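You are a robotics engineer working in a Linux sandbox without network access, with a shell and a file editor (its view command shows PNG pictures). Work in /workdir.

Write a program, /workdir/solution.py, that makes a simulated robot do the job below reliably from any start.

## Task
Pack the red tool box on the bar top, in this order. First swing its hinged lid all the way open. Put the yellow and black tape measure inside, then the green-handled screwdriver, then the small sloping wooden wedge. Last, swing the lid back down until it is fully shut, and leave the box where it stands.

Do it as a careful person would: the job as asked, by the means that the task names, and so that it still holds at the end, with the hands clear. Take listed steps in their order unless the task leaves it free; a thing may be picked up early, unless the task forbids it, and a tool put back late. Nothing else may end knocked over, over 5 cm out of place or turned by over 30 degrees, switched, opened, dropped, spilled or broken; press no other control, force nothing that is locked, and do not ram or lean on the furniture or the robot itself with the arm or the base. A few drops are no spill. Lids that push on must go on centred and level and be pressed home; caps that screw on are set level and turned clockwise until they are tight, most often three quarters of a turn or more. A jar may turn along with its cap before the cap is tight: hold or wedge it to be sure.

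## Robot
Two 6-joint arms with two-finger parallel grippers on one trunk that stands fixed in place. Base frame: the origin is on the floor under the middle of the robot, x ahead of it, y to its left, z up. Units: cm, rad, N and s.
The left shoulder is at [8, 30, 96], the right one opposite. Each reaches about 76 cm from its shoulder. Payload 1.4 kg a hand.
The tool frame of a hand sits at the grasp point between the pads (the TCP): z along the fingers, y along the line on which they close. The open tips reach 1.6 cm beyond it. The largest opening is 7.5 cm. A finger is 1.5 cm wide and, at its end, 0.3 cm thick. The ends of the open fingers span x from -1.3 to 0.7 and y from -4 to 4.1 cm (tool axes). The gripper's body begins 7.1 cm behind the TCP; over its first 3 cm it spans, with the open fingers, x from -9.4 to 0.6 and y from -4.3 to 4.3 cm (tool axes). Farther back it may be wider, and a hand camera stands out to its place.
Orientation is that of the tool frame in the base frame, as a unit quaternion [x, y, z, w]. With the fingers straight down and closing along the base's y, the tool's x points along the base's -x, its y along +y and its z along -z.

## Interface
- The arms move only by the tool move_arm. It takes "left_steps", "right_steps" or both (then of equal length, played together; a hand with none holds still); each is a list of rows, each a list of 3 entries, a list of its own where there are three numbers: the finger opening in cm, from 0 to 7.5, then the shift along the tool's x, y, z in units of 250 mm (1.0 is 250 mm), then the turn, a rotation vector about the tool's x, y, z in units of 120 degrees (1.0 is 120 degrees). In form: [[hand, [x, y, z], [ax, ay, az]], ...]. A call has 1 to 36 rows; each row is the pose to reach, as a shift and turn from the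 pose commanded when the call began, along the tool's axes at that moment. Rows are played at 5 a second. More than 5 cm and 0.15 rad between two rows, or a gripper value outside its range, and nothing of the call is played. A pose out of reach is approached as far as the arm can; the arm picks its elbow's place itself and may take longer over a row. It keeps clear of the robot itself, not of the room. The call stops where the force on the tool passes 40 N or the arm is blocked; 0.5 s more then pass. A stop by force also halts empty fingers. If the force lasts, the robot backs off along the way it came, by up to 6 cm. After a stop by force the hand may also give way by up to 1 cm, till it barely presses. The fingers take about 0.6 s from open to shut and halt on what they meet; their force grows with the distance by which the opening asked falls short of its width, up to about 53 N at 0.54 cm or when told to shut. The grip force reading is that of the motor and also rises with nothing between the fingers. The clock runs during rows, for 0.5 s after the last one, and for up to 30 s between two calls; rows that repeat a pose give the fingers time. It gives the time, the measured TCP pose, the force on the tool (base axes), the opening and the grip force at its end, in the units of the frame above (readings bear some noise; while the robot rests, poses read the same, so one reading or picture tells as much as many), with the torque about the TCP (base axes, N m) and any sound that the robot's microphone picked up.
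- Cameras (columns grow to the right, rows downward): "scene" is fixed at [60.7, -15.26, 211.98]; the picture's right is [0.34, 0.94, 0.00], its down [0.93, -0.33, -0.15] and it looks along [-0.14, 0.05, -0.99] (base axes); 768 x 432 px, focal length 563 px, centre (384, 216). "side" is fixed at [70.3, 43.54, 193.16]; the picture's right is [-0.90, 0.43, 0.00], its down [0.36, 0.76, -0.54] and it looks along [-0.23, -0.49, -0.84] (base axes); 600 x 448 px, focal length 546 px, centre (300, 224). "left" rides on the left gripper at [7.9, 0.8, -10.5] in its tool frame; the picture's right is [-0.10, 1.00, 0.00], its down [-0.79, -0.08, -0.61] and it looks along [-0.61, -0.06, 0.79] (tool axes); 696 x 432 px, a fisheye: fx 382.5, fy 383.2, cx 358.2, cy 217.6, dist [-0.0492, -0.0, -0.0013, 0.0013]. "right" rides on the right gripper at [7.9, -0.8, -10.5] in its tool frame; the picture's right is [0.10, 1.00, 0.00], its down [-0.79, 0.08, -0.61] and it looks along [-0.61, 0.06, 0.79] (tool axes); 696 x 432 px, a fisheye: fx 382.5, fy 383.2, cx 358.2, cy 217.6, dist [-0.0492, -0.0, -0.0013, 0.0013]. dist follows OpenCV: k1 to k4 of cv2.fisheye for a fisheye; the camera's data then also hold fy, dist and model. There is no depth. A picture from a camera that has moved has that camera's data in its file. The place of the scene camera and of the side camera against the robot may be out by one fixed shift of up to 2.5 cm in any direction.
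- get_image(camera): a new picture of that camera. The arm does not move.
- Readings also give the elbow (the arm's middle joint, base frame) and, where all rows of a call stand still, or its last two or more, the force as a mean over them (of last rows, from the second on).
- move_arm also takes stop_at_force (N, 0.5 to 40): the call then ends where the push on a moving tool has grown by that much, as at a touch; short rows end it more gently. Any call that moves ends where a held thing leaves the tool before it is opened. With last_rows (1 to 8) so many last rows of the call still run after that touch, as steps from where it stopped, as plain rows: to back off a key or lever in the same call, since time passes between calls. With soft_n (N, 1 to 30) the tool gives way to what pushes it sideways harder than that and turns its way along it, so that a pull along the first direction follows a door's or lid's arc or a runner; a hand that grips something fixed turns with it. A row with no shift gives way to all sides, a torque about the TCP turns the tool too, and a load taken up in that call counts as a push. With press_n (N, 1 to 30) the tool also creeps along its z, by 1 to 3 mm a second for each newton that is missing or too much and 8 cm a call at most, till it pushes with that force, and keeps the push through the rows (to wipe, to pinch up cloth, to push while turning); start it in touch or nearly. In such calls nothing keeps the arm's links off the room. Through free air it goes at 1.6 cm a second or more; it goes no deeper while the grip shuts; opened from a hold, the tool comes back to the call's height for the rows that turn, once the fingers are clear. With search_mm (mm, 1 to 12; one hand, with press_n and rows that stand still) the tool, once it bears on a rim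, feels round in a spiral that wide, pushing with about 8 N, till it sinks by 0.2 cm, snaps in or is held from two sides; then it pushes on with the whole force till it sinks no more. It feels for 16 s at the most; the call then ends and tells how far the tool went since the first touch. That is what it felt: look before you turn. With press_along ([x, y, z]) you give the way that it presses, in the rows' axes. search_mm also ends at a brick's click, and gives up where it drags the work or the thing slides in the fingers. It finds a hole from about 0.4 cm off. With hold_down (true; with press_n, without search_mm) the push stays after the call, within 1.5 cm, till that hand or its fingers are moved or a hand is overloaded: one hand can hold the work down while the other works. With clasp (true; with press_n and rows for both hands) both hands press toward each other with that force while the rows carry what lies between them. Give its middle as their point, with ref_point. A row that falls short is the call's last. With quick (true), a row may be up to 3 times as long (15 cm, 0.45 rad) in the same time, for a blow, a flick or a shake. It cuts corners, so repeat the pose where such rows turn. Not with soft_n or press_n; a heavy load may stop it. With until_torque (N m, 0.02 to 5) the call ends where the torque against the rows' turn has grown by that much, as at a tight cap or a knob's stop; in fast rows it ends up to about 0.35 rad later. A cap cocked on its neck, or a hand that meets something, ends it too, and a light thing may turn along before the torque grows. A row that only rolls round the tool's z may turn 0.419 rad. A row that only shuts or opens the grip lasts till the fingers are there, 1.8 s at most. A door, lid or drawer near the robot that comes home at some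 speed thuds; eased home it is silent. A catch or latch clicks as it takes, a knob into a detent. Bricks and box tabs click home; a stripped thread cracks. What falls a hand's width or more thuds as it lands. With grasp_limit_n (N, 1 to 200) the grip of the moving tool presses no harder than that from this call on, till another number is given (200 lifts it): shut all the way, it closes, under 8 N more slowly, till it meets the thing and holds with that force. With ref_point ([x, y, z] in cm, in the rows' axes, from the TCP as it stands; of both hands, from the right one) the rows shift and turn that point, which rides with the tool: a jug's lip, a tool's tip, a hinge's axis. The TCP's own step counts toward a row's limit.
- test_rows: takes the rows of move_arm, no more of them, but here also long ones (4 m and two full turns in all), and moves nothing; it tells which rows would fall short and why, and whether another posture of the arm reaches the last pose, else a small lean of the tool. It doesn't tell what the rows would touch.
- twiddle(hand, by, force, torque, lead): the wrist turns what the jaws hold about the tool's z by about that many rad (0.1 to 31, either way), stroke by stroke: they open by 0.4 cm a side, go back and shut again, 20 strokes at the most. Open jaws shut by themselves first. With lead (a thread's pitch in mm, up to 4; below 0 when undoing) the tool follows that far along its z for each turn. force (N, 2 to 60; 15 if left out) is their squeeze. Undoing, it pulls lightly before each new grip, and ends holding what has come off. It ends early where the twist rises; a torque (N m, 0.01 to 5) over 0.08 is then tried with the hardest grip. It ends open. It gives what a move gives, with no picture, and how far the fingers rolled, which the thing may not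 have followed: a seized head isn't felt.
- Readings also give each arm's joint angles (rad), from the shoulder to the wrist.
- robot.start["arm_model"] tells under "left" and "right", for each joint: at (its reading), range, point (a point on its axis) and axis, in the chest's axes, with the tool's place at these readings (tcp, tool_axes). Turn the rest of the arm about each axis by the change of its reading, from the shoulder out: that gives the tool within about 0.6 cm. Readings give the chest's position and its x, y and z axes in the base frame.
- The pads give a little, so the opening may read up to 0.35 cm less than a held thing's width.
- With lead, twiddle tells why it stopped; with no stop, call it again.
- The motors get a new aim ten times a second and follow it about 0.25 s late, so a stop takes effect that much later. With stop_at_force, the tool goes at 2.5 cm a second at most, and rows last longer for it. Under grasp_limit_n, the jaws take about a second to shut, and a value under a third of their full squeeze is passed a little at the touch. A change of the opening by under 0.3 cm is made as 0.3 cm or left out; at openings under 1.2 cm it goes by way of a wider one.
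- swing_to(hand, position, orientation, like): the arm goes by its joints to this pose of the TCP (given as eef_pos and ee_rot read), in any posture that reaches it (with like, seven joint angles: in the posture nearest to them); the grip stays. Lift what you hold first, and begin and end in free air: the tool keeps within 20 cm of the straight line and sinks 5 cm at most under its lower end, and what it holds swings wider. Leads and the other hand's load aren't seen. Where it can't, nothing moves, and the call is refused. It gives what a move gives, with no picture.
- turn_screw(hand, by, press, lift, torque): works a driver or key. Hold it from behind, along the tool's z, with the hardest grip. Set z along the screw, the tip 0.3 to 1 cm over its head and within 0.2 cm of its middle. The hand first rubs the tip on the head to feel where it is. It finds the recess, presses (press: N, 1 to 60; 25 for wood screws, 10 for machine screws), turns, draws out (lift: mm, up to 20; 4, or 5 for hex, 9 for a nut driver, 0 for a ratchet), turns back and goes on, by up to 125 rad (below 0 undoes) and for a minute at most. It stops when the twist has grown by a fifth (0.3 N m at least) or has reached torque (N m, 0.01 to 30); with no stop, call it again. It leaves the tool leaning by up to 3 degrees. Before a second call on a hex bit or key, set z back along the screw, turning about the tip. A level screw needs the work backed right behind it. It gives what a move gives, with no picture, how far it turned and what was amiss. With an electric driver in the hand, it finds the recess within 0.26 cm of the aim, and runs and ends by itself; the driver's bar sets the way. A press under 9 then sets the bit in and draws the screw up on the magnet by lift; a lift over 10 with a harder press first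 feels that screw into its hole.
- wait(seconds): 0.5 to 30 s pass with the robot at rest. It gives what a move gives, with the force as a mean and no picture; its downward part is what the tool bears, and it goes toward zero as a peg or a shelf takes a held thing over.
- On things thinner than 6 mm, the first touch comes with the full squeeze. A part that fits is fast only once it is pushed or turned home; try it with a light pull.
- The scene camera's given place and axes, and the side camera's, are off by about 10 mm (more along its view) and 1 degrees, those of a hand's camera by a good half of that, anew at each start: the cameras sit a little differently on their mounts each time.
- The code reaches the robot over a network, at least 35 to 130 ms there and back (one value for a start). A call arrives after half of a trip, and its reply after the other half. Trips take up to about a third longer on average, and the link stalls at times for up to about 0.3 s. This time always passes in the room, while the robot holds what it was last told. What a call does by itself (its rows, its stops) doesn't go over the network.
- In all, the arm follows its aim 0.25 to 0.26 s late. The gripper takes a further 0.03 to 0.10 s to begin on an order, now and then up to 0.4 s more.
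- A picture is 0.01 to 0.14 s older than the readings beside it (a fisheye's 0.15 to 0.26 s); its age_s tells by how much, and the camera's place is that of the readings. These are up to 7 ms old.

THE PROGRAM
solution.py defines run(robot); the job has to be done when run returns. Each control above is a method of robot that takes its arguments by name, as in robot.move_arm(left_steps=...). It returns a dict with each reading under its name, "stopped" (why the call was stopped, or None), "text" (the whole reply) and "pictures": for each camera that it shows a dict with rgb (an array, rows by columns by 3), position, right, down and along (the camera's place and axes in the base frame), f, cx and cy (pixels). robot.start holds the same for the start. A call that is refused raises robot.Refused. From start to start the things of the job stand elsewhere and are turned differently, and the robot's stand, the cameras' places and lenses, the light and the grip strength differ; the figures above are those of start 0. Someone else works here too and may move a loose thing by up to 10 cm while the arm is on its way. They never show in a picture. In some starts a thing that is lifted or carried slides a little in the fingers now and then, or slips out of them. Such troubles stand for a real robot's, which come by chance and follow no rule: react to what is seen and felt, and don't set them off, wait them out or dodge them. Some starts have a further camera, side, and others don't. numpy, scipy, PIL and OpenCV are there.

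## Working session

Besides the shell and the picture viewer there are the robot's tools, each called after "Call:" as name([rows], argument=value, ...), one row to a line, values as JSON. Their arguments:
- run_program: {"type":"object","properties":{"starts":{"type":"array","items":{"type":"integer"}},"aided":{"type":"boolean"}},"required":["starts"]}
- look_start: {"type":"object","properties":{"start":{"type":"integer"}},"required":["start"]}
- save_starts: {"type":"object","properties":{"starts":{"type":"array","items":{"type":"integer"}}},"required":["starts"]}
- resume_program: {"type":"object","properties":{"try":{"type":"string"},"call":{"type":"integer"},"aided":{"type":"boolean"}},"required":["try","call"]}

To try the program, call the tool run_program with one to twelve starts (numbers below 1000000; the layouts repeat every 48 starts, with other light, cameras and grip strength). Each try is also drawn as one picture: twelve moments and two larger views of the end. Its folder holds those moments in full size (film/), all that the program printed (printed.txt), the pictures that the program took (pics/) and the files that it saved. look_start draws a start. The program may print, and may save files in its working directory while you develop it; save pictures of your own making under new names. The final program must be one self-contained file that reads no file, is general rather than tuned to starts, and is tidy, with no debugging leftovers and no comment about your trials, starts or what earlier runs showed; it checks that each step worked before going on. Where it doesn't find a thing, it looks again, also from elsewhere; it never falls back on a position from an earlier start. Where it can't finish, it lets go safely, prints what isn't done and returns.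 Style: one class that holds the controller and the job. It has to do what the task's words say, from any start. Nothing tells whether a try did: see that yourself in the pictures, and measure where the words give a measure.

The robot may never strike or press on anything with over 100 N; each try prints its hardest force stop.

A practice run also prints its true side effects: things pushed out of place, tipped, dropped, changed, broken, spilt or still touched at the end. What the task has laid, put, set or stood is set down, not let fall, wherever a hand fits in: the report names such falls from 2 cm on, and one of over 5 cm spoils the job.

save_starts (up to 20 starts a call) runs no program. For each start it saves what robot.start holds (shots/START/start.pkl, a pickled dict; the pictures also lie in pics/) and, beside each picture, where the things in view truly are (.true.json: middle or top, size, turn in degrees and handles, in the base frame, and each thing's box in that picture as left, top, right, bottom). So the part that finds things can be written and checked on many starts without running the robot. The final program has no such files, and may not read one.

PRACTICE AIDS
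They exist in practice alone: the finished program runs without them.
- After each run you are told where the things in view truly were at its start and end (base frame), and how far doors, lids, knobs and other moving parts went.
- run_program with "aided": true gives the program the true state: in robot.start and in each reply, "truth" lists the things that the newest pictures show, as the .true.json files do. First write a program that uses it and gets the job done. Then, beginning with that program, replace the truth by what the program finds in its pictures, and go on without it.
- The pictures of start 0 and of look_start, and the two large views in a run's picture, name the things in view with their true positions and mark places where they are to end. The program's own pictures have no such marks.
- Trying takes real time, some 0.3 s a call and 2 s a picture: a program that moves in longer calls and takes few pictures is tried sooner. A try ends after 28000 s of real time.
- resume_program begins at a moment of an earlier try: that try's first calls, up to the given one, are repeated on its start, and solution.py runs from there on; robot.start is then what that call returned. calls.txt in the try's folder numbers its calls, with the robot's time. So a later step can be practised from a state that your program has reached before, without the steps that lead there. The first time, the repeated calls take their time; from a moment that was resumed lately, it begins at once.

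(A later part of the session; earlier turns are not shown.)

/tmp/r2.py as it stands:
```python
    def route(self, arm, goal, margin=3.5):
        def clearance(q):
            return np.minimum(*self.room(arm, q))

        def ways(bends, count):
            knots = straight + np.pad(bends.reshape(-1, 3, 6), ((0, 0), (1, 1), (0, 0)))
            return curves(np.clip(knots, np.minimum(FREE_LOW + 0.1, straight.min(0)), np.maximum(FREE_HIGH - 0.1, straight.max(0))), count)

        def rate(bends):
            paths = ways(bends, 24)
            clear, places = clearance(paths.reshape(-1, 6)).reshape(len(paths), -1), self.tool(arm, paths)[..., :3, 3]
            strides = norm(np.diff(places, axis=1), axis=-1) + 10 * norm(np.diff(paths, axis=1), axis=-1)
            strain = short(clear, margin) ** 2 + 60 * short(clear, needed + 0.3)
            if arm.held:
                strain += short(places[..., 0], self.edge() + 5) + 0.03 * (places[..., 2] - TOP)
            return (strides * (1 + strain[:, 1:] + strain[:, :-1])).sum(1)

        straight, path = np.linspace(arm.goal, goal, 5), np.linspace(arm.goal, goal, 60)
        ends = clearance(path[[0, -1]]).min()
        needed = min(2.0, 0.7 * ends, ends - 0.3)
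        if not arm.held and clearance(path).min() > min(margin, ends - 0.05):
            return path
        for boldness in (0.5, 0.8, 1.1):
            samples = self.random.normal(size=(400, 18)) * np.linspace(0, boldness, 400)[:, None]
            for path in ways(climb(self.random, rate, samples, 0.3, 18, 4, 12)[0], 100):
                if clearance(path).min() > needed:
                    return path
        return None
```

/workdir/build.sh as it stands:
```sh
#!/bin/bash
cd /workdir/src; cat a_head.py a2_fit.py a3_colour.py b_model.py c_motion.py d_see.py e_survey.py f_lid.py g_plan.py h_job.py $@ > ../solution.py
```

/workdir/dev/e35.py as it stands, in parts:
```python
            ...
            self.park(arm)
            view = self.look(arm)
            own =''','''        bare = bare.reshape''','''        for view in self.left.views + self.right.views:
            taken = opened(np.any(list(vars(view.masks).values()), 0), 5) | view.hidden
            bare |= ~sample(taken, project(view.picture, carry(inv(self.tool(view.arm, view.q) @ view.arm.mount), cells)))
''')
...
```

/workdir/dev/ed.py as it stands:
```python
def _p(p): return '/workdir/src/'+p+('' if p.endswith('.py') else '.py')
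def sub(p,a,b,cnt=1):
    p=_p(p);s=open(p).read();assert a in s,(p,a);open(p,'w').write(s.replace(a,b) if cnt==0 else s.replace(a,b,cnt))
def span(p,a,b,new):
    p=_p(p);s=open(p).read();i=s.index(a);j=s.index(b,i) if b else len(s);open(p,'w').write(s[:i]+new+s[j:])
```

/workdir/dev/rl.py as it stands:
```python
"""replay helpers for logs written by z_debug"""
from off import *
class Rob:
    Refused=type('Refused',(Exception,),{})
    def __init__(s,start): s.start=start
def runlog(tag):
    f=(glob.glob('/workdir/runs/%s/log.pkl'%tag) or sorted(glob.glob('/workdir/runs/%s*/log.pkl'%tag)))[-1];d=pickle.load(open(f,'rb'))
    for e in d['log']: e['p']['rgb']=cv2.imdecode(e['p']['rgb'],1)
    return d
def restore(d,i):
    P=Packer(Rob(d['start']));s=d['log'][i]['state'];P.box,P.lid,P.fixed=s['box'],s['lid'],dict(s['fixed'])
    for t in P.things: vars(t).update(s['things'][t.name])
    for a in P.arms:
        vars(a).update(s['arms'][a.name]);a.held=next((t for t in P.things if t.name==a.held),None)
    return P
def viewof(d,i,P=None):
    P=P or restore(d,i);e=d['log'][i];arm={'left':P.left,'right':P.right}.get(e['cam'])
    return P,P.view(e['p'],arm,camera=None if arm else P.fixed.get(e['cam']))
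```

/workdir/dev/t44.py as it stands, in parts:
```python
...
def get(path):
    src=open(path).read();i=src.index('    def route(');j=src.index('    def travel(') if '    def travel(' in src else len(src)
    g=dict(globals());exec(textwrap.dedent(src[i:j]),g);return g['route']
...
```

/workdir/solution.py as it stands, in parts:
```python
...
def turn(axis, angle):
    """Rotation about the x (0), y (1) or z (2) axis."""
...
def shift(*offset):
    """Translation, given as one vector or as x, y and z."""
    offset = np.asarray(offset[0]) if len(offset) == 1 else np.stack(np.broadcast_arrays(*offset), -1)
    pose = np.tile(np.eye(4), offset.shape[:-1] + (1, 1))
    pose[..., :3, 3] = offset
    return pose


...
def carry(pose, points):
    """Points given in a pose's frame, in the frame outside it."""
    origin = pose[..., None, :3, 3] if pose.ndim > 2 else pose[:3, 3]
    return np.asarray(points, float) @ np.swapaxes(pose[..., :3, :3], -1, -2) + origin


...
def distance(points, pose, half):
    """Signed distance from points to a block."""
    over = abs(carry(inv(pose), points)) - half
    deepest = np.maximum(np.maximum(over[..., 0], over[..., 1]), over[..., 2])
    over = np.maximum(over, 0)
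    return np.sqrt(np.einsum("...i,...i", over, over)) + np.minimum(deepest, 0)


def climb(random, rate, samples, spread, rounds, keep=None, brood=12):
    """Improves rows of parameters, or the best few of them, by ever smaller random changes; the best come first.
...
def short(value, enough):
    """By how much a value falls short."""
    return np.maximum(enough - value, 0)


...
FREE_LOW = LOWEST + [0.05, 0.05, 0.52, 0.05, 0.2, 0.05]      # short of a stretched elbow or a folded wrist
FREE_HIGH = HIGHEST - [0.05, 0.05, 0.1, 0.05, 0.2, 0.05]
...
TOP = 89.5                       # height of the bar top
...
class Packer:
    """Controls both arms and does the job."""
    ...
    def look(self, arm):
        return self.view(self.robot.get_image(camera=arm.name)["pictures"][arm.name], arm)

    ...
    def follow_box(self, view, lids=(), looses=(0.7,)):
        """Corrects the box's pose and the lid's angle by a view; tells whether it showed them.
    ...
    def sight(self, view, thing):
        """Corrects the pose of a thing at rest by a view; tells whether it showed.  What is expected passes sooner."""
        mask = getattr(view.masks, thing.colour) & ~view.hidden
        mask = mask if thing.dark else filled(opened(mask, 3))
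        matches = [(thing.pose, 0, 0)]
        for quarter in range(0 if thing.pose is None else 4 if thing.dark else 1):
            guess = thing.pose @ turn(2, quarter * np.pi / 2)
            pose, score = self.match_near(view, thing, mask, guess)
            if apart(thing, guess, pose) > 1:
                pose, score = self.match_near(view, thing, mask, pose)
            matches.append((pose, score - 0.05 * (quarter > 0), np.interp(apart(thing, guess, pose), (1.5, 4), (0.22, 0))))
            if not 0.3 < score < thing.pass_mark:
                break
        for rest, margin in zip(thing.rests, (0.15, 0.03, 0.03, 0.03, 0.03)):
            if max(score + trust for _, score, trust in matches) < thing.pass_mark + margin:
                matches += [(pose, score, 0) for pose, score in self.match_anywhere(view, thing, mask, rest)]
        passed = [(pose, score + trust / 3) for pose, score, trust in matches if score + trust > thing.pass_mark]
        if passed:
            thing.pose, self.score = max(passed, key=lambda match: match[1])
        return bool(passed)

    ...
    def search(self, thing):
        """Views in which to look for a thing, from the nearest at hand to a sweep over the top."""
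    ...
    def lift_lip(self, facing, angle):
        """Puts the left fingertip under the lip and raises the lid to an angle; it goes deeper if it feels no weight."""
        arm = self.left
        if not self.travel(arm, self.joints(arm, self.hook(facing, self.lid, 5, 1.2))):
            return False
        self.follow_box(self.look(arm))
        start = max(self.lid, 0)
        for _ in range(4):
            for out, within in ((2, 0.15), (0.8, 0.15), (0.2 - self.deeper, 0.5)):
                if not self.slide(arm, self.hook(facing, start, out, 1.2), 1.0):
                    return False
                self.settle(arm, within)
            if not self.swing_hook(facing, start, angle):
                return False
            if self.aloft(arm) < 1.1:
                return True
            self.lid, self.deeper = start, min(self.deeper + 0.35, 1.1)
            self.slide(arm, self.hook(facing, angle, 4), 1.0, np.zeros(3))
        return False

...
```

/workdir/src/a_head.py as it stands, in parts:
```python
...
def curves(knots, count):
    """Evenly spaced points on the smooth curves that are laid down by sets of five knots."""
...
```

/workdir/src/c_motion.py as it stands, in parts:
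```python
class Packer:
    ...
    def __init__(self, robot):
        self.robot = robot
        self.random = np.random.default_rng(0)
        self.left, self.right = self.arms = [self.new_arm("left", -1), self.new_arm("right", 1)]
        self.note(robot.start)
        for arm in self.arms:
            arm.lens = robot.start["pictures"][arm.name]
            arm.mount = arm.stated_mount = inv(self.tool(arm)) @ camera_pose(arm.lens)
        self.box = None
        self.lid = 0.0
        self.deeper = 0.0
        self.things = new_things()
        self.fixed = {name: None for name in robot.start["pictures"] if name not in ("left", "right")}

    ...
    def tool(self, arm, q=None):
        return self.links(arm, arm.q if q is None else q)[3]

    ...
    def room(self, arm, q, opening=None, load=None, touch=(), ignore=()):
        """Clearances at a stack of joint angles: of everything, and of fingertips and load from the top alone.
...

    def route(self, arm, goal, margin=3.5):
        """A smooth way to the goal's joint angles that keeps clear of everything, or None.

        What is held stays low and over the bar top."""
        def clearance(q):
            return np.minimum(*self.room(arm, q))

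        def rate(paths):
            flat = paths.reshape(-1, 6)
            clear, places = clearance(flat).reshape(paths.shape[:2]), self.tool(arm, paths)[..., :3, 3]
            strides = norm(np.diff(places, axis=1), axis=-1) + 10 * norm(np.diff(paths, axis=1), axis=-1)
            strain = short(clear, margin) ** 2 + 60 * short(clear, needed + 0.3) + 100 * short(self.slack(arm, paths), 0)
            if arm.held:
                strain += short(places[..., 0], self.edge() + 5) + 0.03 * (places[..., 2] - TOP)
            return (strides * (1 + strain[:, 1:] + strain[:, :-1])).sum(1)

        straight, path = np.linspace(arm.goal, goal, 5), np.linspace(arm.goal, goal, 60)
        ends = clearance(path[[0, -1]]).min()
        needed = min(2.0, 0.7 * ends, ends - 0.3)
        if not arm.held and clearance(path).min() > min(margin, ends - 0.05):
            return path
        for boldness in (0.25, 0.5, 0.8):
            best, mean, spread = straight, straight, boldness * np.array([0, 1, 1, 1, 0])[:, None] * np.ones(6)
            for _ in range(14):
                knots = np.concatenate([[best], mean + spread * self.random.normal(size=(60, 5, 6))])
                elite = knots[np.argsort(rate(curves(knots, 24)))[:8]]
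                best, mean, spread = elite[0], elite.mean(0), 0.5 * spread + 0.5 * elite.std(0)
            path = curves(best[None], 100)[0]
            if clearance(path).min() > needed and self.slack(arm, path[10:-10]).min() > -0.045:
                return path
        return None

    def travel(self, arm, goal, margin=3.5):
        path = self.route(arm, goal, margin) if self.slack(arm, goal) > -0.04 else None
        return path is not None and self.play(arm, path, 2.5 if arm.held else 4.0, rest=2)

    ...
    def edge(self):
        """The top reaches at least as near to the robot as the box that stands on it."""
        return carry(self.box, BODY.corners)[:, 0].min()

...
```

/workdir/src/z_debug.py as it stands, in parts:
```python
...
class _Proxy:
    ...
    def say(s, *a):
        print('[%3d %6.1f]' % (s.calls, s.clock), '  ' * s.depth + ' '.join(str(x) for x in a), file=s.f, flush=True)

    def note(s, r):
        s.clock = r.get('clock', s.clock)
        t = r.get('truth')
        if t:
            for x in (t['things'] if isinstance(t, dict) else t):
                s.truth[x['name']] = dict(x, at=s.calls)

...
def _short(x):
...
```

```bash
cd /workdir/dev && export OMP_NUM_THREADS=1; sed -e 's/+ 60 \* short(clear, needed + 0.3)$/+ 1000 * short(clear, needed + 0.3)/' -e 's/ways(bends, 24)/ways(bends, 30)/' /tmp/r2.py > /tmp/r3.py; sed -e 's/size=(400, 18)) \* np.linspace(0, boldness, 400)/size=(600, 18)) * np.linspace(0, boldness, 600)/' -e 's/(0.5, 0.8, 1.1)/(0.5, 0.5, 0.9)/' -e 's/samples, 0.3, 18, 4, 12/samples, 0.25, 16, 4, 10/' -e 's/(strides \* (1 + strain\[:, 1:\] + strain\[:, :-1\])).sum(1)/(strides * (1 + strain[:, 1:] + strain[:, :-1])).sum(1) + 2000 * (clear.min(1) < needed)/' -e 's/ways(bends, 24)/ways(bends, 30)/' /tmp/r2.py > /tmp/r4.py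; python t44.py /tmp/r3.py >/tmp/o1 2>&1 & python t44.py /tmp/r4.py; wait; cat /tmp/o1
```

```text
fail 028_start800008 screwdriver
fail 028_start800008 screwdriver
held 61 ok 0.97 cpu 2.86 len 52.2 rad 2.26 dip -0.27 top 116.7 off 21.7 worst dip -0.76 top 133 len 114
free 90 ok 1.00 cpu 0.44 len 27.8 rad 2.05 dip 0.82 top 112.9 off 103.7 worst dip -0.32 top 125 len 57
held 61 ok 1.00 cpu 2.02 len 52.8 rad 2.22 dip -0.30 top 117.2 off 23.7 worst dip -0.93 top 146 len 107
free 90 ok 1.00 cpu 0.41 len 28.0 rad 2.05 dip 0.83 top 113.1 off 103.4 worst dip -0.33 top 130 len 79
```

```bash
cd /workdir/dev && cat > e52.py <<'E'
from ed import *
span('c_motion','    def route(','    def travel(','''    def route(self, arm, goal, margin=3.5):
        """A smooth way to the goal's joint angles that keeps clear of everything, or None.

        What is held stays low and over the bar top."""
        def clearance(q):
            return np.minimum(*self.room(arm, q))

        def ways(bends, count):
            knots = np.linspace(arm.goal, goal, 5) + np.pad(bends.reshape(-1, 3, 6), ((0, 0), (1, 1), (0, 0)))
            return curves(np.clip(knots, np.minimum(FREE_LOW + 0.1, straight.min(0)),
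                                  np.maximum(FREE_HIGH - 0.1, straight.max(0))), count)

        def rate(bends):
            paths = ways(bends, 30)
            clear, places = clearance(paths.reshape(-1, 6)).reshape(len(paths), -1), self.tool(arm, paths)[..., :3, 3]
            strides = norm(np.diff(places, axis=1), axis=-1) + 10 * norm(np.diff(paths, axis=1), axis=-1)
            strain = short(clear, margin) ** 2 + 1000 * short(clear, needed + 0.3)
            if arm.held:
                strain += short(places[..., 0], self.edge() + 5) + 0.03 * (places[..., 2] - TOP)
            return (strides * (1 + strain[:, 1:] + strain[:, :-1])).sum(1)

        straight = np.linspace(arm.goal, goal, 60)
        ends = clearance(straight[[0, -1]]).min()
        needed = min(2.0, 0.7 * ends, ends - 0.3)
        if not arm.held and clearance(straight).min() > min(margin, ends - 0.05):
            return straight
        for boldness in (0.5, 0.8, 1.1):
            samples = self.random.normal(size=(400, 18)) * np.linspace(0, boldness, 400)[:, None]
            for path in ways(climb(self.random, rate, samples, 0.3, 18, 4)[0], 100):
                if clearance(path).min() > needed:
                    return path
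        return None

''')
sub('f_lid','''        self.follow_box(self.look(arm))
        start = max''','''        view = self.look(arm)
        if not self.follow_box(view):
            self.follow_box(view, looses=(5,))
        start = max''')
sub('d_see','thing.pose, self.score = max(passed, key=lambda match: match[1])','thing.pose = max(passed, key=lambda match: match[1])[0]')
sub('c_motion' if 'self.deeper = 0.0' in open('/workdir/src/c_motion.py').read() else 'b_model','''        self.box = None
        self.lid = 0.0
        self.deeper = 0.0
''','''        self.box = None          # its pose
        self.lid = 0.0           # degrees by which it is open
        self.deeper = 0.0        # how much farther than it looks the fingertip has to go under the lid's lip
''')
E
python e52.py; OMP_NUM_THREADS=1 python t44.py /workdir/src/c_motion.py; cd ..; ./build.sh; python -m pyflakes solution.py; cat mkresume.py | head -40
```

```text
held 61 ok 1.00 cpu 2.08 len 52.8 rad 2.22 dip -0.30 top 117.2 off 23.7 worst dip -0.93 top 146 len 107
free 90 ok 1.00 cpu 0.40 len 28.0 rad 2.05 dip 0.83 top 113.1 off 103.4 worst dip -0.33 top 130 len 79
#!/usr/bin/env python
# mkresume.py tag picture 'code' : solution.py that goes on from the moment of that picture
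import sys,pickle,base64,subprocess,glob,zlib
tag,i,code=sys.argv[1],int(sys.argv[2]),sys.argv[3]
d=pickle.load(open('/workdir/runs/%s/log.pkl'%tag,'rb'));e=d['log'][i]
lens={k:{a:(b if a!='rgb' else b.shape) for a,b in p.items()} for k,p in d['start']['pictures'].items()}
start={k:v for k,v in d['start'].items() if k!='pictures' and k!='truth'}
blob=base64.b64encode(zlib.compress(pickle.dumps((lens,start,e['state'],e['truth'])))).decode()
open('/workdir/src/zz_resume.py','w').write('''

import base64 as _b64, zlib as _z
_plain = run
def _go(self):
    arm_l, arm_r = self.arms
    tape, driver, wedge = self.things
    R = self.robot
%s
def run(robot):
    lens, start, s, truth = _pickle.loads(_z.decompress(_b64.b64decode(%r)))
    start['pictures'] = {k: dict(p, rgb=np.zeros(p['rgb'], 'u1')) for k, p in lens.items()}
    class Rob:
        def __getattr__(self, k): return start if k == 'start' else getattr(robot, k)
    init = Packer.__init__
    def begin(P, R):
        init(P, R); R.truth = truth
        P.box, P.lid, P.fixed = s['box'], s['lid'], dict(s['fixed'])
        for t in P.things: vars(t).update(s['things'][t.name])
        for a in P.arms:
            vars(a).update(s['arms'][a.name]); a.held = next((t for t in P.things if t.name == a.held), None)
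    Packer.__init__, Packer.run = begin, _go
    _plain(Rob())
'''%('\n'.join('    '+l for l in code.splitlines()),blob))
subprocess.run(['/workdir/build.sh','z_debug.py','zz_resume.py']);print('call',e['call'])
python3.13: No module named pyflakes
```

```bash
cd /workdir && cat > src/z_inject.py <<'E'


# ======================= development only: made-up troubles, to test the recovery =======================
_rng = np.random.default_rng()
_plan0, _get0 = Packer.plan, _Proxy.__getattr__
_done = set()


def _plan(self, thing, failed):
    if ('moved', thing.name) not in _done and _rng.random() < 0.6:
        for _ in range(100):
            a = _rng.uniform(0, 6.28)
            pose = shift(*(_rng.uniform(3, 10) * np.array([np.cos(a), np.sin(a), 0]))) @ thing.pose @ turn(2, _rng.normal(0, 0.3))
            pts = carry(pose, thing.corners)
            if distance(pts, self.box @ shift(0, -3, 0), (20, 13, 20)).min() > 3 and self.edge() < pts[:, 0].min() and pose[0, 3] < thing.pose[0, 3] + 2:
                self.robot.say('INJECT !! moved', _short(pose)); thing.pose = pose
                break
    _done.add(('moved', thing.name))
    return _plan0(self, thing, failed)
Packer.plan = _plan


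def _get(s, name):
    call = _get0(s, name)
    if name != 'move_arm': return call
    def f(**k):
        (key, rows), = k.items()
        arm = s.P.left if key[0] == 'l' else s.P.right
        if arm.held and rows[0][0] == 0 and ('drop', arm.held.name) not in _done and len(rows) > 6 and _rng.random() < 0.5:
            _done.add(('drop', arm.held.name))
            n = int(_rng.integers(3, len(rows)))
            w = min(arm.width + 1.5, 7.5)
            part = rows[:n] + [[w] + rows[n - 1][1:]] * 4
            r = call(**{key: part[:36]})
            s.P.note(r); s.say('INJECT !! drop', _short(s.P.tool(arm) @ arm.held.in_hand))
            r = call(**{key: [[0.0, [0, 0, 0], [0, 0, 0]]]})
            return dict(r, stopped='slip')
        return call(**k)
    return f
_Proxy.__getattr__ = _get
E
cat build.sh; ./build.sh z_debug.py z_inject.py; python -c "import ast;ast.parse(open('solution.py').read())"
```

```text
#!/bin/bash
cd /workdir/src; cat a_head.py a2_fit.py a3_colour.py b_model.py c_motion.py d_see.py e_survey.py f_lid.py g_plan.py h_job.py $@ > ../solution.py
```

Call:
run_program(starts=[800008,2,5,6,10,13], aided=true)

```text
start 800008: the program ran to its end; ended at 625 s after 306 calls; force stops 0; side effects: none; picture: runs/029_start800008/film.png
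truly, at the start (base frame, cm): tool box lid middle [62.9, 17.9, 106.2], turned to -0.0 degrees (shut 0.0, open 105.0); tape measure middle [47.9, 55.9, 91.7], turned 169.0 degrees; tool box middle [63.0, 17.8, 95.6], turned -150.0 degrees; cross head screwdriver middle [68.0, -15.4, 90.8], turned -8.0 degrees; pine wedge middle [48.4, 34.1, 92.0], turned 30.0 degrees; cooler door lock middle [40.1, -27.0, 85.1], turned to 0.0 degrees (shut 90.0, open 0.0); tape measure lock middle [43.1, 55.6, 91.7], slid to 0.0 (shut 0.0, open 1.3); tape hook middle [44.3, 60.2, 91.7], slid to -0.0 (shut 0.0, open 60.0); mixer bottle middle [58.0, -22.0, 70.4], turned -50.0 degrees; dishwasher start button middle [40.0, 63.0, 81.9], slid to -0.0 (shut 0.0, open 0.2); drink can middle [62.9, -30.3, 65.4], turned -90.0 degrees; cooler can door middle [42.2, -26.4, 49.4], turned to 0.0 degrees (shut 0.0, open 100.0); cancel button middle [40.0, 72.5, 81.5], slid to -0.0 (shut 0.0, open 0.2); beer bottle middle [61.1, 12.2, 64.9], turned -90.0 degrees
truly, at the end (base frame, cm): tool box lid middle [62.9, 17.9, 106.2], turned to -0.0 degrees (shut 0.0, open 105.0); tape measure middle [69.7, 22.3, 92.1], turned -167.0 degrees; tool box middle [63.0, 17.8, 95.6], turned -150.0 degrees; cross head screwdriver middle [71.0, 16.5, 91.2], turned 32.0 degrees; pine wedge middle [59.9, 17.2, 93.8], turned 14.0 degrees; cooler door lock middle [40.1, -27.0, 85.1], turned to 0.0 degrees (shut 90.0, open 0.0); tape measure lock middle [65.5, 20.1, 92.1], slid to 0.0 (shut 0.0, open 1.3)
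truly, parts that move: tool box lid turns from 0 (shut) to 105 (open) degrees: -0 at the start, -0 to 105 on the way, -0 at the end; cooler door lock turns from 90 (shut) to 0 (open) degrees: 0 at the start, 0 to 0 on the way, 0 at the end; tape measure lock slides from 0 (shut) to 13 (open) mm: 0 at the start, 0 to 0 on the way, 0 at the end; tape hook slides from 0 (shut) to 600 (open) mm: -0 at the start, -0 to -0 on the way, -0 at the end; dishwasher start button slides from 0 (shut) to 2 (open) mm: -0 at the start, -0 to -0 on the way, -0 at the end; cooler can door turns from 0 (shut) to 100 (open) degrees: 0 at the start, 0 to 0 on the way, 0 at the end; cancel button slides from 0 (shut) to 2 (open) mm: -0 at the start, -0 to -0 on the way, -0 at the end; half driven screw slides from 0 (shut) to 16 (open) mm: 9.6 at the start, 9.6 to 9.6 on the way, 9.6 at the end
Done: the box is packed and shut.
calls 306 clock 625 cpu 130

start 2: the program ran to its end; ended at 564 s after 256 calls; force stops 0; side effects: none; picture: runs/029_start2/film.png
truly, at the start (base frame, cm): tool box lid middle [52.9, -3.0, 106.2], turned to -0.0 degrees (shut 0.0, open 105.0); tape measure middle [56.5, 26.1, 91.7], turned -69.0 degrees; tool box middle [53.0, -3.1, 95.6], turned -150.0 degrees; cross head screwdriver middle [42.3, -38.0, 90.8], turned -161.0 degrees; pine wedge middle [38.4, 13.2, 92.0], turned 30.0 degrees; tape hook middle [54.8, 20.8, 91.7], slid to -0.0 (shut 0.0, open 60.0); cooler door lock middle [30.1, -22.0, 85.1], turned to 0.0 degrees (shut 90.0, open 0.0); tape measure lock middle [59.3, 22.2, 91.7], slid to 0.0 (shut 0.0, open 1.3); dishwasher start button middle [30.0, 68.0, 81.9], slid to -0.0 (shut 0.0, open 0.2)
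truly, at the end (base frame, cm): tool box lid middle [53.0, -3.1, 106.2], turned to -0.0 degrees (shut 0.0, open 105.0); tape measure middle [61.8, 2.4, 92.1], turned 11.0 degrees; tool box middle [53.0, -3.2, 95.6], turned -150.0 degrees; cross head screwdriver middle [49.0, -1.2, 91.2], turned -136.0 degrees; pine wedge middle [52.2, -5.1, 92.4], turned 19.0 degrees; cooler door lock middle [30.1, -22.0, 85.1], turned to 0.0 degrees (shut 90.0, open 0.0)
truly, parts that move: tool box lid turns from 0 (shut) to 105 (open) degrees: -0 at the start, -0 to 105 on the way, -0 at the end; tape hook slides from 0 (shut) to 600 (open) mm: -0 at the start, -0 to -0 on the way, -0 at the end; cooler door lock turns from 90 (shut) to 0 (open) degrees: 0 at the start, 0 to 0 on the way, 0 at the end; tape measure lock slides from 0 (shut) to 13 (open) mm: 0 at the start, 0 to 0 on the way, 0 at the end; dishwasher start button slides from 0 (shut) to 2 (open) mm: -0 at the start, -0 to -0 on the way, -0 at the end; cooler top wine rack slides from 0 (shut) to 300 (open) mm: 0 at the start, 0 to 0 on the way, 0 at the end; cooler fourth wine rack slides from 0 (shut) to 300 (open) mm: 0 at the start, 0 to 0 on the way, 0 at the end; half driven screw slides from 0 (shut) to 16 (open) mm: 9.6 at the start, 9.6 to 9.6 on the way, 9.6 at the end
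Done: the box is packed and shut.
calls 256 clock 564 cpu 152

start 5: the program ran to its end; ended at 670 s after 319 calls; force stops 0; side effects: none; picture: runs/029_start5/film.png
truly, at the start (base frame, cm): tool box lid middle [62.9, -0.1, 106.2], turned to -0.0 degrees (shut 0.0, open 105.0); tape measure middle [53.3, 43.0, 91.7], turned -18.0 degrees; tool box middle [63.0, -0.2, 95.6], turned -150.0 degrees; cross head screwdriver middle [55.3, -39.8, 90.8], turned -24.0 degrees; pine wedge middle [48.4, 16.1, 92.0], turned 30.0 degrees; cooler door lock middle [40.1, -22.0, 85.1], turned to 0.0 degrees (shut 90.0, open 0.0); tape hook middle [56.4, 38.3, 91.7], slid to -0.0 (shut 0.0, open 60.0); tape measure lock middle [58.1, 42.7, 91.7], slid to 0.0 (shut 0.0, open 1.3); mixer bottle middle [58.0, -17.0, 70.4], turned -50.0 degrees; drink can middle [62.9, -25.3, 65.4], turned -90.0 degrees; dishwasher start button middle [40.0, 68.0, 81.9], slid to -0.0 (shut 0.0, open 0.2); cooler can door middle [42.2, -21.4, 49.4], turned to 0.0 degrees (shut 0.0, open 100.0)
truly, at the end (base frame, cm): tool box lid middle [62.9, -0.1, 106.2], turned to -0.0 degrees (shut 0.0, open 105.0); tape measure middle [67.0, 1.7, 92.1], turned 7.0 degrees; tool box middle [63.0, -0.2, 95.6], turned -150.0 degrees; cross head screwdriver middle [70.9, -3.5, 91.2], turned 28.0 degrees; pine wedge middle [57.1, -1.2, 92.4], turned 68.0 degrees; cooler door lock middle [40.1, -22.0, 85.1], turned to 0.0 degrees (shut 90.0, open 0.0)
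truly, parts that move: tool box lid turns from 0 (shut) to 105 (open) degrees: -0 at the start, -0 to 105 on the way, -0 at the end; cooler door lock turns from 90 (shut) to 0 (open) degrees: 0 at the start, 0 to 0 on the way, 0 at the end; tape hook slides from 0 (shut) to 600 (open) mm: -0 at the start, -0 to -0 on the way, -0 at the end; tape measure lock slides from 0 (shut) to 13 (open) mm: 0 at the start, 0 to 0 on the way, 0 at the end; dishwasher start button slides from 0 (shut) to 2 (open) mm: -0 at the start, -0 to -0 on the way, -0 at the end; cooler can door turns from 0 (shut) to 100 (open) degrees: 0 at the start, 0 to 0 on the way, 0 at the end; cancel button slides from 0 (shut) to 2 (open) mm: -0 at the start, -0 to -0 on the way, -0 at the end; rinse program button slides from 0 (shut) to 2 (open) mm: -0 at the start, -0 to -0 on the way, -0 at the end
Done: the box is packed and shut.
calls 319 clock 670 cpu 169

start 6: the program ran to its end; ended at 531 s after 260 calls; force stops 0; side effects: none; picture: runs/029_start6/film.png
truly, at the start (base frame, cm): tool box lid middle [57.9, 1.6, 106.2], turned to -0.0 degrees (shut 0.0, open 105.0); tape measure middle [61.8, 30.3, 91.7], turned 25.0 degrees; tool box middle [58.0, 1.5, 95.6], turned -150.0 degrees; cross head screwdriver middle [52.5, -30.2, 90.8], turned 31.0 degrees; pine wedge middle [43.4, 17.8, 92.0], turned 30.0 degrees; cooler door lock middle [35.1, -32.0, 85.1], turned to 0.0 degrees (shut 90.0, open 0.0); dishwasher start button middle [35.0, 58.0, 81.9], slid to -0.0 (shut 0.0, open 0.2); mixer bottle middle [53.0, -27.0, 70.4], turned -50.0 degrees; tape measure lock middle [65.5, 33.3, 91.7], slid to 0.0 (shut 0.0, open 1.3); tape hook middle [67.2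, 28.9, 91.7], slid to -0.0 (shut 0.0, open 60.0); cancel button middle [35.0, 67.5, 81.5], slid to -0.0 (shut 0.0, open 0.2); cooler can door middle [37.2, -31.4, 49.4], turned to 0.0 degrees (shut 0.0, open 100.0); beer bottle middle [56.1, 7.2, 64.9], turned -90.0 degrees
truly, at the end (base frame, cm): tool box lid middle [58.0, 1.5, 106.2], turned to -0.0 degrees (shut 0.0, open 105.0); tape measure middle [64.7, 5.8, 92.1], turned 9.0 degrees; tool box middle [58.1, 1.4, 95.6], turned -150.0 degrees; cross head screwdriver middle [66.1, -0.1, 91.2], turned 21.0 degrees; pine wedge middle [54.7, 1.4, 92.4], turned 54.0 degrees; cooler door lock middle [35.1, -32.0, 85.1], turned to 0.0 degrees (shut 90.0, open 0.0)
truly, parts that move: tool box lid turns from 0 (shut) to 105 (open) degrees: -0 at the start, -0 to 105 on the way, -0 at the end; cooler door lock turns from 90 (shut) to 0 (open) degrees: 0 at the start, 0 to 0 on the way, 0 at the end; dishwasher start button slides from 0 (shut) to 2 (open) mm: -0 at the start, -0 to -0 on the way, -0 at the end; tape measure lock slides from 0 (shut) to 13 (open) mm: 0 at the start, 0 to 0 on the way, 0 at the end; tape hook slides from 0 (shut) to 600 (open) mm: -0 at the start, -0 to -0 on the way, -0 at the end; cancel button slides from 0 (shut) to 2 (open) mm: -0 at the start, -0 to -0 on the way, -0 at the end; cooler can door turns from 0 (shut) to 100 (open) degrees: 0 at the start, 0 to 0 on the way, 0 at the end; cooler top wine rack slides from 0 (shut) to 300 (open) mm: 0 at the start, 0 to 0 on the way, 0 at the end
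Done: the box is packed and shut.
calls 260 clock 531 cpu 117

start 10: the program ran to its end; ended at 480 s after 234 calls; force stops 0; side effects: none; picture: runs/029_start10/film.png
truly, at the start (base frame, cm): tool box lid middle [57.9, 10.9, 106.2], turned to -0.0 degrees (shut 0.0, open 105.0); tape measure middle [46.6, 51.2, 91.7], turned 144.0 degrees; tool box middle [58.0, 10.8, 95.6], turned -150.0 degrees; cross head screwdriver middle [48.9, -25.7, 90.8], turned 146.0 degrees; pine wedge middle [43.4, 27.1, 92.0], turned 30.0 degrees; cooler door lock middle [35.1, -32.0, 85.1], turned to 0.0 degrees (shut 90.0, open 0.0); tape measure lock middle [42.1, 53.0, 91.7], slid to 0.0 (shut 0.0, open 1.3); dishwasher start button middle [35.0, 58.0, 81.9], slid to -0.0 (shut 0.0, open 0.2); mixer bottle middle [53.0, -27.0, 70.4], turned -50.0 degrees; tape hook middle [45.2, 56.6, 91.7], slid to -0.0 (shut 0.0, open 60.0); drink can middle [57.9, -35.3, 65.4], turned -90.0 degrees; cancel button middle [35.0, 67.5, 81.5], slid to -0.0 (shut 0.0, open 0.2); cooler can door middle [37.2, -31.4, 49.4], turned to 0.0 degrees (shut 0.0, open 100.0); beer bottle middle [56.1, 7.2, 64.9], turned -90.0 degrees; rinse program button middle [35.0, 72.4, 81.5], slid to -0.0 (shut 0.0, open 0.2)
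truly, at the end (base frame, cm): tool box lid middle [58.0, 10.8, 106.2], turned to -0.0 degrees (shut 0.0, open 105.0); tape measure middle [71.0, 15.2, 95.1], turned -100.0 degrees; tool box middle [58.1, 10.7, 95.7], turned -150.0 degrees; cross head screwdriver middle [50.6, 12.8, 91.2], turned -161.0 degrees; pine wedge middle [55.9, 8.0, 92.4], turned 4.0 degrees; cooler door lock middle [35.1, -32.0, 85.1], turned to 0.0 degrees (shut 90.0, open 0.0)
truly, parts that move: tool box lid turns from 0 (shut) to 105 (open) degrees: -0 at the start, -0 to 105 on the way, -0 at the end; cooler door lock turns from 90 (shut) to 0 (open) degrees: 0 at the start, 0 to 0 on the way, 0 at the end; tape measure lock slides from 0 (shut) to 13 (open) mm: 0 at the start, 0 to 13 on the way, 12.8 at the end; dishwasher start button slides from 0 (shut) to 2 (open) mm: -0 at the start, -0 to -0 on the way, -0 at the end; tape hook slides from 0 (shut) to 600 (open) mm: -0 at the start, -0 to -0 on the way, -0 at the end; cancel button slides from 0 (shut) to 2 (open) mm: -0 at the start, -0 to -0 on the way, -0 at the end; cooler can door turns from 0 (shut) to 100 (open) degrees: 0 at the start, 0 to 0 on the way, 0 at the end; rinse program button slides from 0 (shut) to 2 (open) mm: -0 at the start, -0 to -0 on the way, -0 at the end
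Done: the box is packed and shut.
calls 234 clock 480 cpu 90

start 13: the program ran to its end; ended at 393 s after 182 calls; force stops 0; side effects: tape was dropped, not set down; wedge was dropped, not set down; tape measure was let fall 15 cm into its place; cross head screwdriver was let fall 4 cm into its place; pine wedge was let fall 21 cm into its place; picture: runs/029_start13/film.png
truly, at the start (base frame, cm): tool box lid middle [62.9, 4.2, 106.2], turned to -0.0 degrees (shut 0.0, open 105.0); tape measure middle [45.1, 43.3, 91.7], turned 38.0 degrees; tool box middle [63.0, 4.1, 95.6], turned -150.0 degrees; cross head screwdriver middle [57.3, -31.0, 90.8], turned 105.0 degrees; pine wedge middle [48.4, 20.4, 92.0], turned 30.0 degrees; cooler door lock middle [40.1, -22.0, 85.1], turned to 0.0 degrees (shut 90.0, open 0.0); tape hook middle [50.6, 43.2, 91.7], slid to -0.0 (shut 0.0, open 60.0); tape measure lock middle [48.0, 47.1, 91.7], slid to 0.0 (shut 0.0, open 1.3); mixer bottle middle [58.0, -17.0, 70.4], turned -50.0 degrees; drink can middle [62.9, -25.3, 65.4], turned -90.0 degrees; dishwasher start button middle [40.0, 68.0, 81.9], slid to -0.0 (shut 0.0, open 0.2); cooler can door middle [42.2, -21.4, 49.4], turned to 0.0 degrees (shut 0.0, open 100.0)
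truly, at the end (base frame, cm): tool box lid middle [63.1, 4.0, 106.2], turned to -0.0 degrees (shut 0.0, open 105.0); tape measure middle [70.6, 4.4, 92.1], turned 1.0 degrees; tool box middle [63.2, 4.0, 95.6], turned -150.0 degrees; cross head screwdriver middle [57.5, 2.2, 91.2], turned 164.0 degrees; pine wedge middle [51.6, -2.7, 89.9], turned -13.0 degrees; cooler door lock middle [40.1, -22.0, 85.1], turned to 0.0 degrees (shut 90.0, open 0.0)
truly, parts that move: tool box lid turns from 0 (shut) to 105 (open) degrees: -0 at the start, -0 to 105 on the way, -0 at the end; cooler door lock turns from 90 (shut) to 0 (open) degrees: 0 at the start, 0 to 0 on the way, 0 at the end; tape hook slides from 0 (shut) to 600 (open) mm: -0 at the start, -0 to -0 on the way, -0 at the end; tape measure lock slides from 0 (shut) to 13 (open) mm: 0 at the start, 0 to 0 on the way, 0 at the end; dishwasher start button slides from 0 (shut) to 2 (open) mm: -0 at the start, -0 to -0 on the way, -0 at the end; cooler can door turns from 0 (shut) to 100 (open) degrees: 0 at the start, 0 to 0 on the way, 0 at the end; cooler fourth wine rack slides from 0 (shut) to 300 (open) mm: 0 at the start, 0 to 0 on the way, 0 at the end; cancel button slides from 0 (shut) to 2 (open) mm: -0 at the start, -0 to -0 on the way, -0 at the end
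Done: the box is packed and shut.
calls 182 clock 393 cpu 81
```

```bash
cd /workdir && ./dg.py 029 | sed -E 's/H[0-9]+\([^)]*\)/H/g; s/(H )+/H /g; s/\[[-0-9./]+ @[^]]*\]//g' | cut -c1-420 | grep -v 'shut:'; grep -h "LOST\|holds.*False" runs/029*/trace.txt | wc -l
```

```text
029_start10 open: a0.18 h B 
  tape: +21 Ldirect0.4 +22 +23 +24 H !!drop <[ 58.89 32.6 104.03] z[-0.22 -0.54 0.81]> F:travel H !!['heard: click'] H -29 -30 -31 in 
  scre: +32 Rdirect2.0 +33 +34 H !!['heard: thud'] !!drop <[ 50.23 -27.91 109.95] z[-0.15 0.12 0.98]> F:travel H -37 +38 Rdirect2.2 +39 +40 H -44 -45 -46 -47 +48 
  wedg: +49 !!moved <[46.03 23.68 90.87] z[-0. -0. 1.]> Ldirect1.2 +50 F:confirm F:pick +51 Ldirect2.5 +52 +53 !!drop <[44.72 28.01 94.96] z[-0.01 0. 1. ]> F:rise F:pick +54 Ldirect4.4 +55 +56 H -60 -61 -62 -63 +64 
029_start13 open: a-0.27 h B 
  tape: +21 !!moved <[47.25 33.37 91.34] z[-0. 0. 1.]> Ldirect2.0 +22 F:confirm F:pick +23 Ldirect3.8 +24 +25 H !!['heard: thud'] !!drop <[ 65.78 1.45 109.95] z[-0.65 -0.09 0.75]> F:travel H -28 -29 -30 in 
  scre: +31 Rdirect2.6 +32 +33 H !!['heard: thud'] !!drop <[57.43 -2.42 97.92] z[-0.42 -0.05 0.91]> F:lower H -37 -38 -39 -40 in 
  wedg: +41 !!moved <[48.46 24.67 90.58] z[-0. -0. 1.]> Ldirect11.7 +42 F:confirm F:pick +43 Rstage12.2 +44 +45 H !!['heard: thud'] !!drop <[ 49.88 3.39 110.94] z[-0.37 0.13 0.92]> F:travel H -48 -49 -50 -51 in 
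029_start2 open: a0.20 h B 
  tape: +21 !!moved <[52.06 18.83 91.38] z[ 0. -0. 1.]> Ldirect0.7 +22 F:confirm F:pick +23 Ldirect4.1 +24 +25 -26 -27 F:confirm F:pick -28 +29 Lstage3.1 +30 +31 H !!drop <[52.01 34.27 95.35] z[ 0.04 -0.02 1. ]> F:travel H +34 Ldirect0.8 +35 +36 H -40 -41 -42 in 
  scre: +43 !!moved <[ 45.77 -33.01 91.1 ] z[ 0. -0. 1.]> Rdirect1.5 +44 F:confirm F:pick +45 Rdirect2.3 +46 +47 H !!['heard: thud'] !!drop <[ 37.96 -39.93 118.07] z[-0.3 0.58 0.76]> F:travel H -50 +51 Rdirect1.4 +52 +53 H -57 -58 +59 
  wedg: +60 Rdirect0.2 +61 +62 !!drop <[39.09 13.76 95.16] z[-0.02 -0.02 1. ]> F:rise F:pick +63 Rdirect0.2 +64 +65 H +69 
029_start5 open: a-0.08 h B 
  tape: +21 Ldirect3.1 +22 +23 +24 !!drop <[53.27 42.26 96.94] z[-0. -0.01 1. ]> F:rise F:pick +25 Ldirect5.0 +26 +27 F:pick +28 Lstage5.0 +29 +30 F:pick +31 Ldirect7.0 +32 +33 +34 +35 H -39 -40 -41 in 
  scre: +42 Rdirect2.8 +43 +44 H !!drop <[ 57.03 -41.76 108.3 ] z[-0.15 0.26 0.95]> F:travel H -47 +48 Rdirect2.4 +49 +50 H -54 -55 -56 +57 
  wedg: +58 !!moved <[51.88 18.84 90.88] z[-0. -0. 1.]> Ldirect4.1 +59 F:confirm F:pick +60 Rdirect2.8 +61 +62 F:slide F:pick +63 Lstage4.1 +64 +65 H +69 Rdirect1.8 +70 +71 +72 H !!['heard: thud'] !!drop <[ 50.38 10.1 105.51] z[-0.22 -0.11 0.97]> F:travel H +75 Rdirect4.3 +76 +77 H -81 -82 -83 +84 
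029_start6 open: a0.21 h B 
  tape: +21 !!moved <[58.46 23.71 90.99] z[-0. 0. 1.]> Ldirect3.9 +22 F:confirm F:pick +23 Lstage4.1 +24 +25 H !!drop <[57.74 32.82 97.3 ] z[0.01 0.01 1. ]> F:travel H +28 Ldirect1.5 +29 +30 +31 H -35 -36 -37 in 
  scre: +38 Rdirect0.9 +39 +40 !!drop <[ 49.72 -33.56 92.85] z[-0. -0. 1.]> F:rise F:pick +41 Rdirect3.4 +42 +43 H -47 -48 -49 +50 
  wedg: +51 !!moved <[48.01 14.72 91.05] z[ 0. -0. 1.]> Rdirect0.8 +52 F:confirm F:pick +53 Ldirect1.8 +54 +55 !!drop <[45.86 17.84 94.78] z[0. 0. 1.]> F:rise F:pick -56 +57 Rdirect2.9 +58 +59 H -63 -64 -65 +66 
029_start800008 open: a0.24 h B 
  tape: +21 !!moved <[47.41 60.35 91.95] z[ 0. -0. 1.]> Ldirect0.7 +22 F:confirm F:pick +23 Ldirect2.4 +24 +25 +26 !!drop <[49.32 56.08 96.31] z[ 0. -0.01 1. ]> F:rise F:pick -27 +28 Lstage2.8 +29 +30 +31 +32 +33 H +37 Ldirect0.4 +38 +39 H -43 -44 -45 in 
  scre: -46 -47 +48 !!moved <[ 62.15 -14.01 90.96] z[ 0. -0. 1.]> Rstage3.6 +49 F:confirm F:pick +50 Rstage5.9 +51 +52 H +56 Ldirect0.8 +57 +58 !!drop <[49.28 -5.92 91.24] z[0. 0. 1.]> F:rise F:pick +59 Ldirect3.3 +60 +61 H -65 in 
  wedg: +66 Ldirect1.3 +67 +68 !!drop <[50.9 35.26 92.3 ] z[-0.01 -0. 1. ]> F:rise F:pick +69 Ldirect3.1 +70 +71 H -75 -76 -77 in 
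25
```

```bash
cd /workdir && ./build.sh && cat > dev/lint.py <<'E'
import ast,re,collections
src=open('/workdir/solution.py').read();T=ast.parse(src)
words=collections.Counter(re.findall(r'[A-Za-z_]\w*',re.sub(r'(?s)""".*?"""|#[^\n]*','',src)))
print('once:',[w for w,c in words.items() if c==1 and re.search(r'(def |\.|^|[ (,])%s ?(=[^=]|\()'%w,src,re.M) and not re.search(r'(np|cv2|linalg|random|Rotation|robot)\.%s'%w,src)])
top={n.name for n in T.body if isinstance(n,(ast.FunctionDef,ast.ClassDef))}|{t.id for n in T.body if isinstance(n,ast.Assign) for x in n.targets for t in ast.walk(x) if isinstance(t,ast.Name)}
for f in ast.walk(T):
    if isinstance(f,ast.FunctionDef):
        st={n.id for n in ast.walk(f) if isinstance(n,ast.Name) and isinstance(n.ctx,ast.Store)}|{a.arg for a in f.args.args}
        ld={n.id for n in ast.walk(f) if isinstance(n,ast.Name) and isinstance(n.ctx,ast.Load)}
        if st-ld-{'_'}: print('unused',f.name,st-ld-{'_'})
        if st&top: print('shadows',f.name,st&top)
cls=next(n for n in T.body if isinstance(n,ast.ClassDef))
print('no doc:',[f.name for f in T.body+cls.body if isinstance(f,ast.FunctionDef) and not ast.get_docstring(f)])
L=src.splitlines();print(len(L),'lines; >120:',sum(len(l)>120 for l in L),'>130:',sum(len(l)>130 for l in L))
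E
python dev/lint.py; awk 'length>120{print FILENAME":"FNR": "$0}' src/{a_head,a2_fit,a3_colour,b_model,c_motion,d_see,e_survey,f_lid,g_plan,h_job}.py | wc -l
```

```text
once: ['as_matrix', 'prepend', 'indexing', 'qhull_options', 'map', 'fx', 'minlength', 'endpoint', '__init__', 'orientation', 'as_quat', 'like', 'items', 'filter', 'loss', 'f_scale', 'x_scale', 'index', 'next', 'pop']
shadows colours {'sample'}
unused links {'self'}
unused joints {'self'}
unused blind {'self'}
no doc: ['untwist', 'unit', 'camera_pose', 'swell', 'beads', 'run', '__init__', 'new_arm', 'note', 'links', 'tool', 'joints', 'grip', 'slide', 'travel', 'look', 'fixed_views', 'inside', 'choose_facing', 'choose_seat', 'swing_cage', 'leave_lip', 'leave_cage', 'open_lid', 'shut_lid', 'some_grasps', 'release', 'pack', 'run']
1637 lines; >120: 52 >130: 13
52
```

```bash
cd /workdir && awk 'length>120{sub(/src\//,"",FILENAME); print FILENAME":"FNR":"$0}' src/{a_head,a2_fit,a3_colour,b_model,c_motion,d_see,e_survey,f_lid,g_plan,h_job}.py | sed -E 's/: +/: /' | cut -c1-60
```

```text
a_head.py:174: (3, pair((0.35, 0.15, 1.25, 0.35), (-0.4, 0.1
b_model.py:31:BODY = solid(np.vstack([rounded(20.25, 10.43, 
b_model.py:55: for x, y, radius in ((1.95, 1.02, 2.28), (2.0
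b_model.py:57: bright=[solid(turned(24, (3.07, 2.24), (3.07,
b_model.py:58: solid(grid((2.7, 3.08), (-3.6, 3.6), (2.07, 2
b_model.py:65: driver = Record(name="screwdriver", colour="g
b_model.py:73: wedge = Record(name="wedge", colour="wood", a
b_model.py:76: rests=[np.eye(4), turn(0, np.pi / 2), turn(0,
c_motion.py:187: return costs.mean(1) + costs.max(1) + norm(
d_see.py:53: sound = len(parts[0][1].rays) > 40 and (abs(val
d_see.py:54: return Record(box=box @ twist(values[:6]), lid=
d_see.py:55: support=sound * cover ** 4 * agreement(parts, p
d_see.py:89: for first, coarse in [(np.zeros(6), 12)] + [(np
d_see.py:90: values, firmness = fit(lambda values: [twist(va
d_see.py:104: tips = [fingertips(arm.brightest, project(arm.
d_see.py:115: found += [own / spread, np.nan_to_num(pixels -
d_see.py:122: errors(least_squares(errors, np.zeros(33), los
d_see.py:130: found = Record(rays=rays(view.picture, pixels[
d_see.py:163: pose = frame @ twist(fit(lambda values: [frame
d_see.py:175: near = swell(paint(view.picture, solid(thing.c
d_see.py:179: body = min((level(pose @ inv(rest)) @ rest for
d_see.py:196: yield pose, (score - 0.004 * short(leeway, nor
d_see.py:209: matches.append((pose, score - 0.05 * (quarter 
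d_see.py:222: mask = getattr(view.masks, thing.colour) & ~vi
e_survey.py:52: gaps = np.min([distance(sightlines, pose, ha
e_survey.py:90: over_box = thing.pose is not None and (abs(c
f_lid.py:34: options = [(shift(-20.3, HINGE[1] + radius, 15.
f_lid.py:62: """Puts the left fingertip under the lip and ra
f_lid.py:153: if (self.travel(self.right, self.joints(self.r
g_plan.py:13: point, leeway, axis, width, play = min(thing.g
g_plan.py:23: return Record(tools=tools @ raised, holds=inv(
g_plan.py:47: + self.strain(arm, tools, tools @ shift(0, 0, 
g_plan.py:61: raised = shift(0, 0, floor + short(-lift, 0) -
g_plan.py:70: costs += 10 * short([18, 8.4], abs(carry(inv(s
g_plan.py:95: return lambda grasps: np.where(grasps[:, 1], *
g_plan.py:106: balls.append(np.concatenate([carry(found.tool
g_plan.py:109: pools.append((np.concatenate(balls)[best], np
g_plan.py:114: gaps = np.min([distance(points.reshape(-1, 3)
g_plan.py:127: others = [(pose, half) for name, pose, half i
g_plan.py:133: bare |= ~sample(taken, project(view.picture, 
g_plan.py:136: gaps = cv2.distanceTransform(bare.astype("u1"
g_plan.py:141: return np.minimum((np.min(rooms, 0) - thing.b
g_plan.py:146: """For drags with the fingertips pressed on a
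g_plan.py:189: return (0.5 * self.taking(arm, thing, values[
g_plan.py:192: places = self.random.uniform([self.edge() + 3
g_plan.py:194: values, cost = best(rate, np.c_[places, self.
g_plan.py:196: return option(("relay", arm.name), cost + 2, 
g_plan.py:201: later = np.min([self.taking(taker, thing, gra
g_plan.py:219: takes, costs = climb(self.random, lambda gras
h_job.py:27: if not (self.travel(arm, self.joints(arm, thing
h_job.py:122: if self.pick(move.arm, thing, move.hold) and n
h_job.py:133: while lowest(self.tool(arm) @ arm.held.in_hand
```

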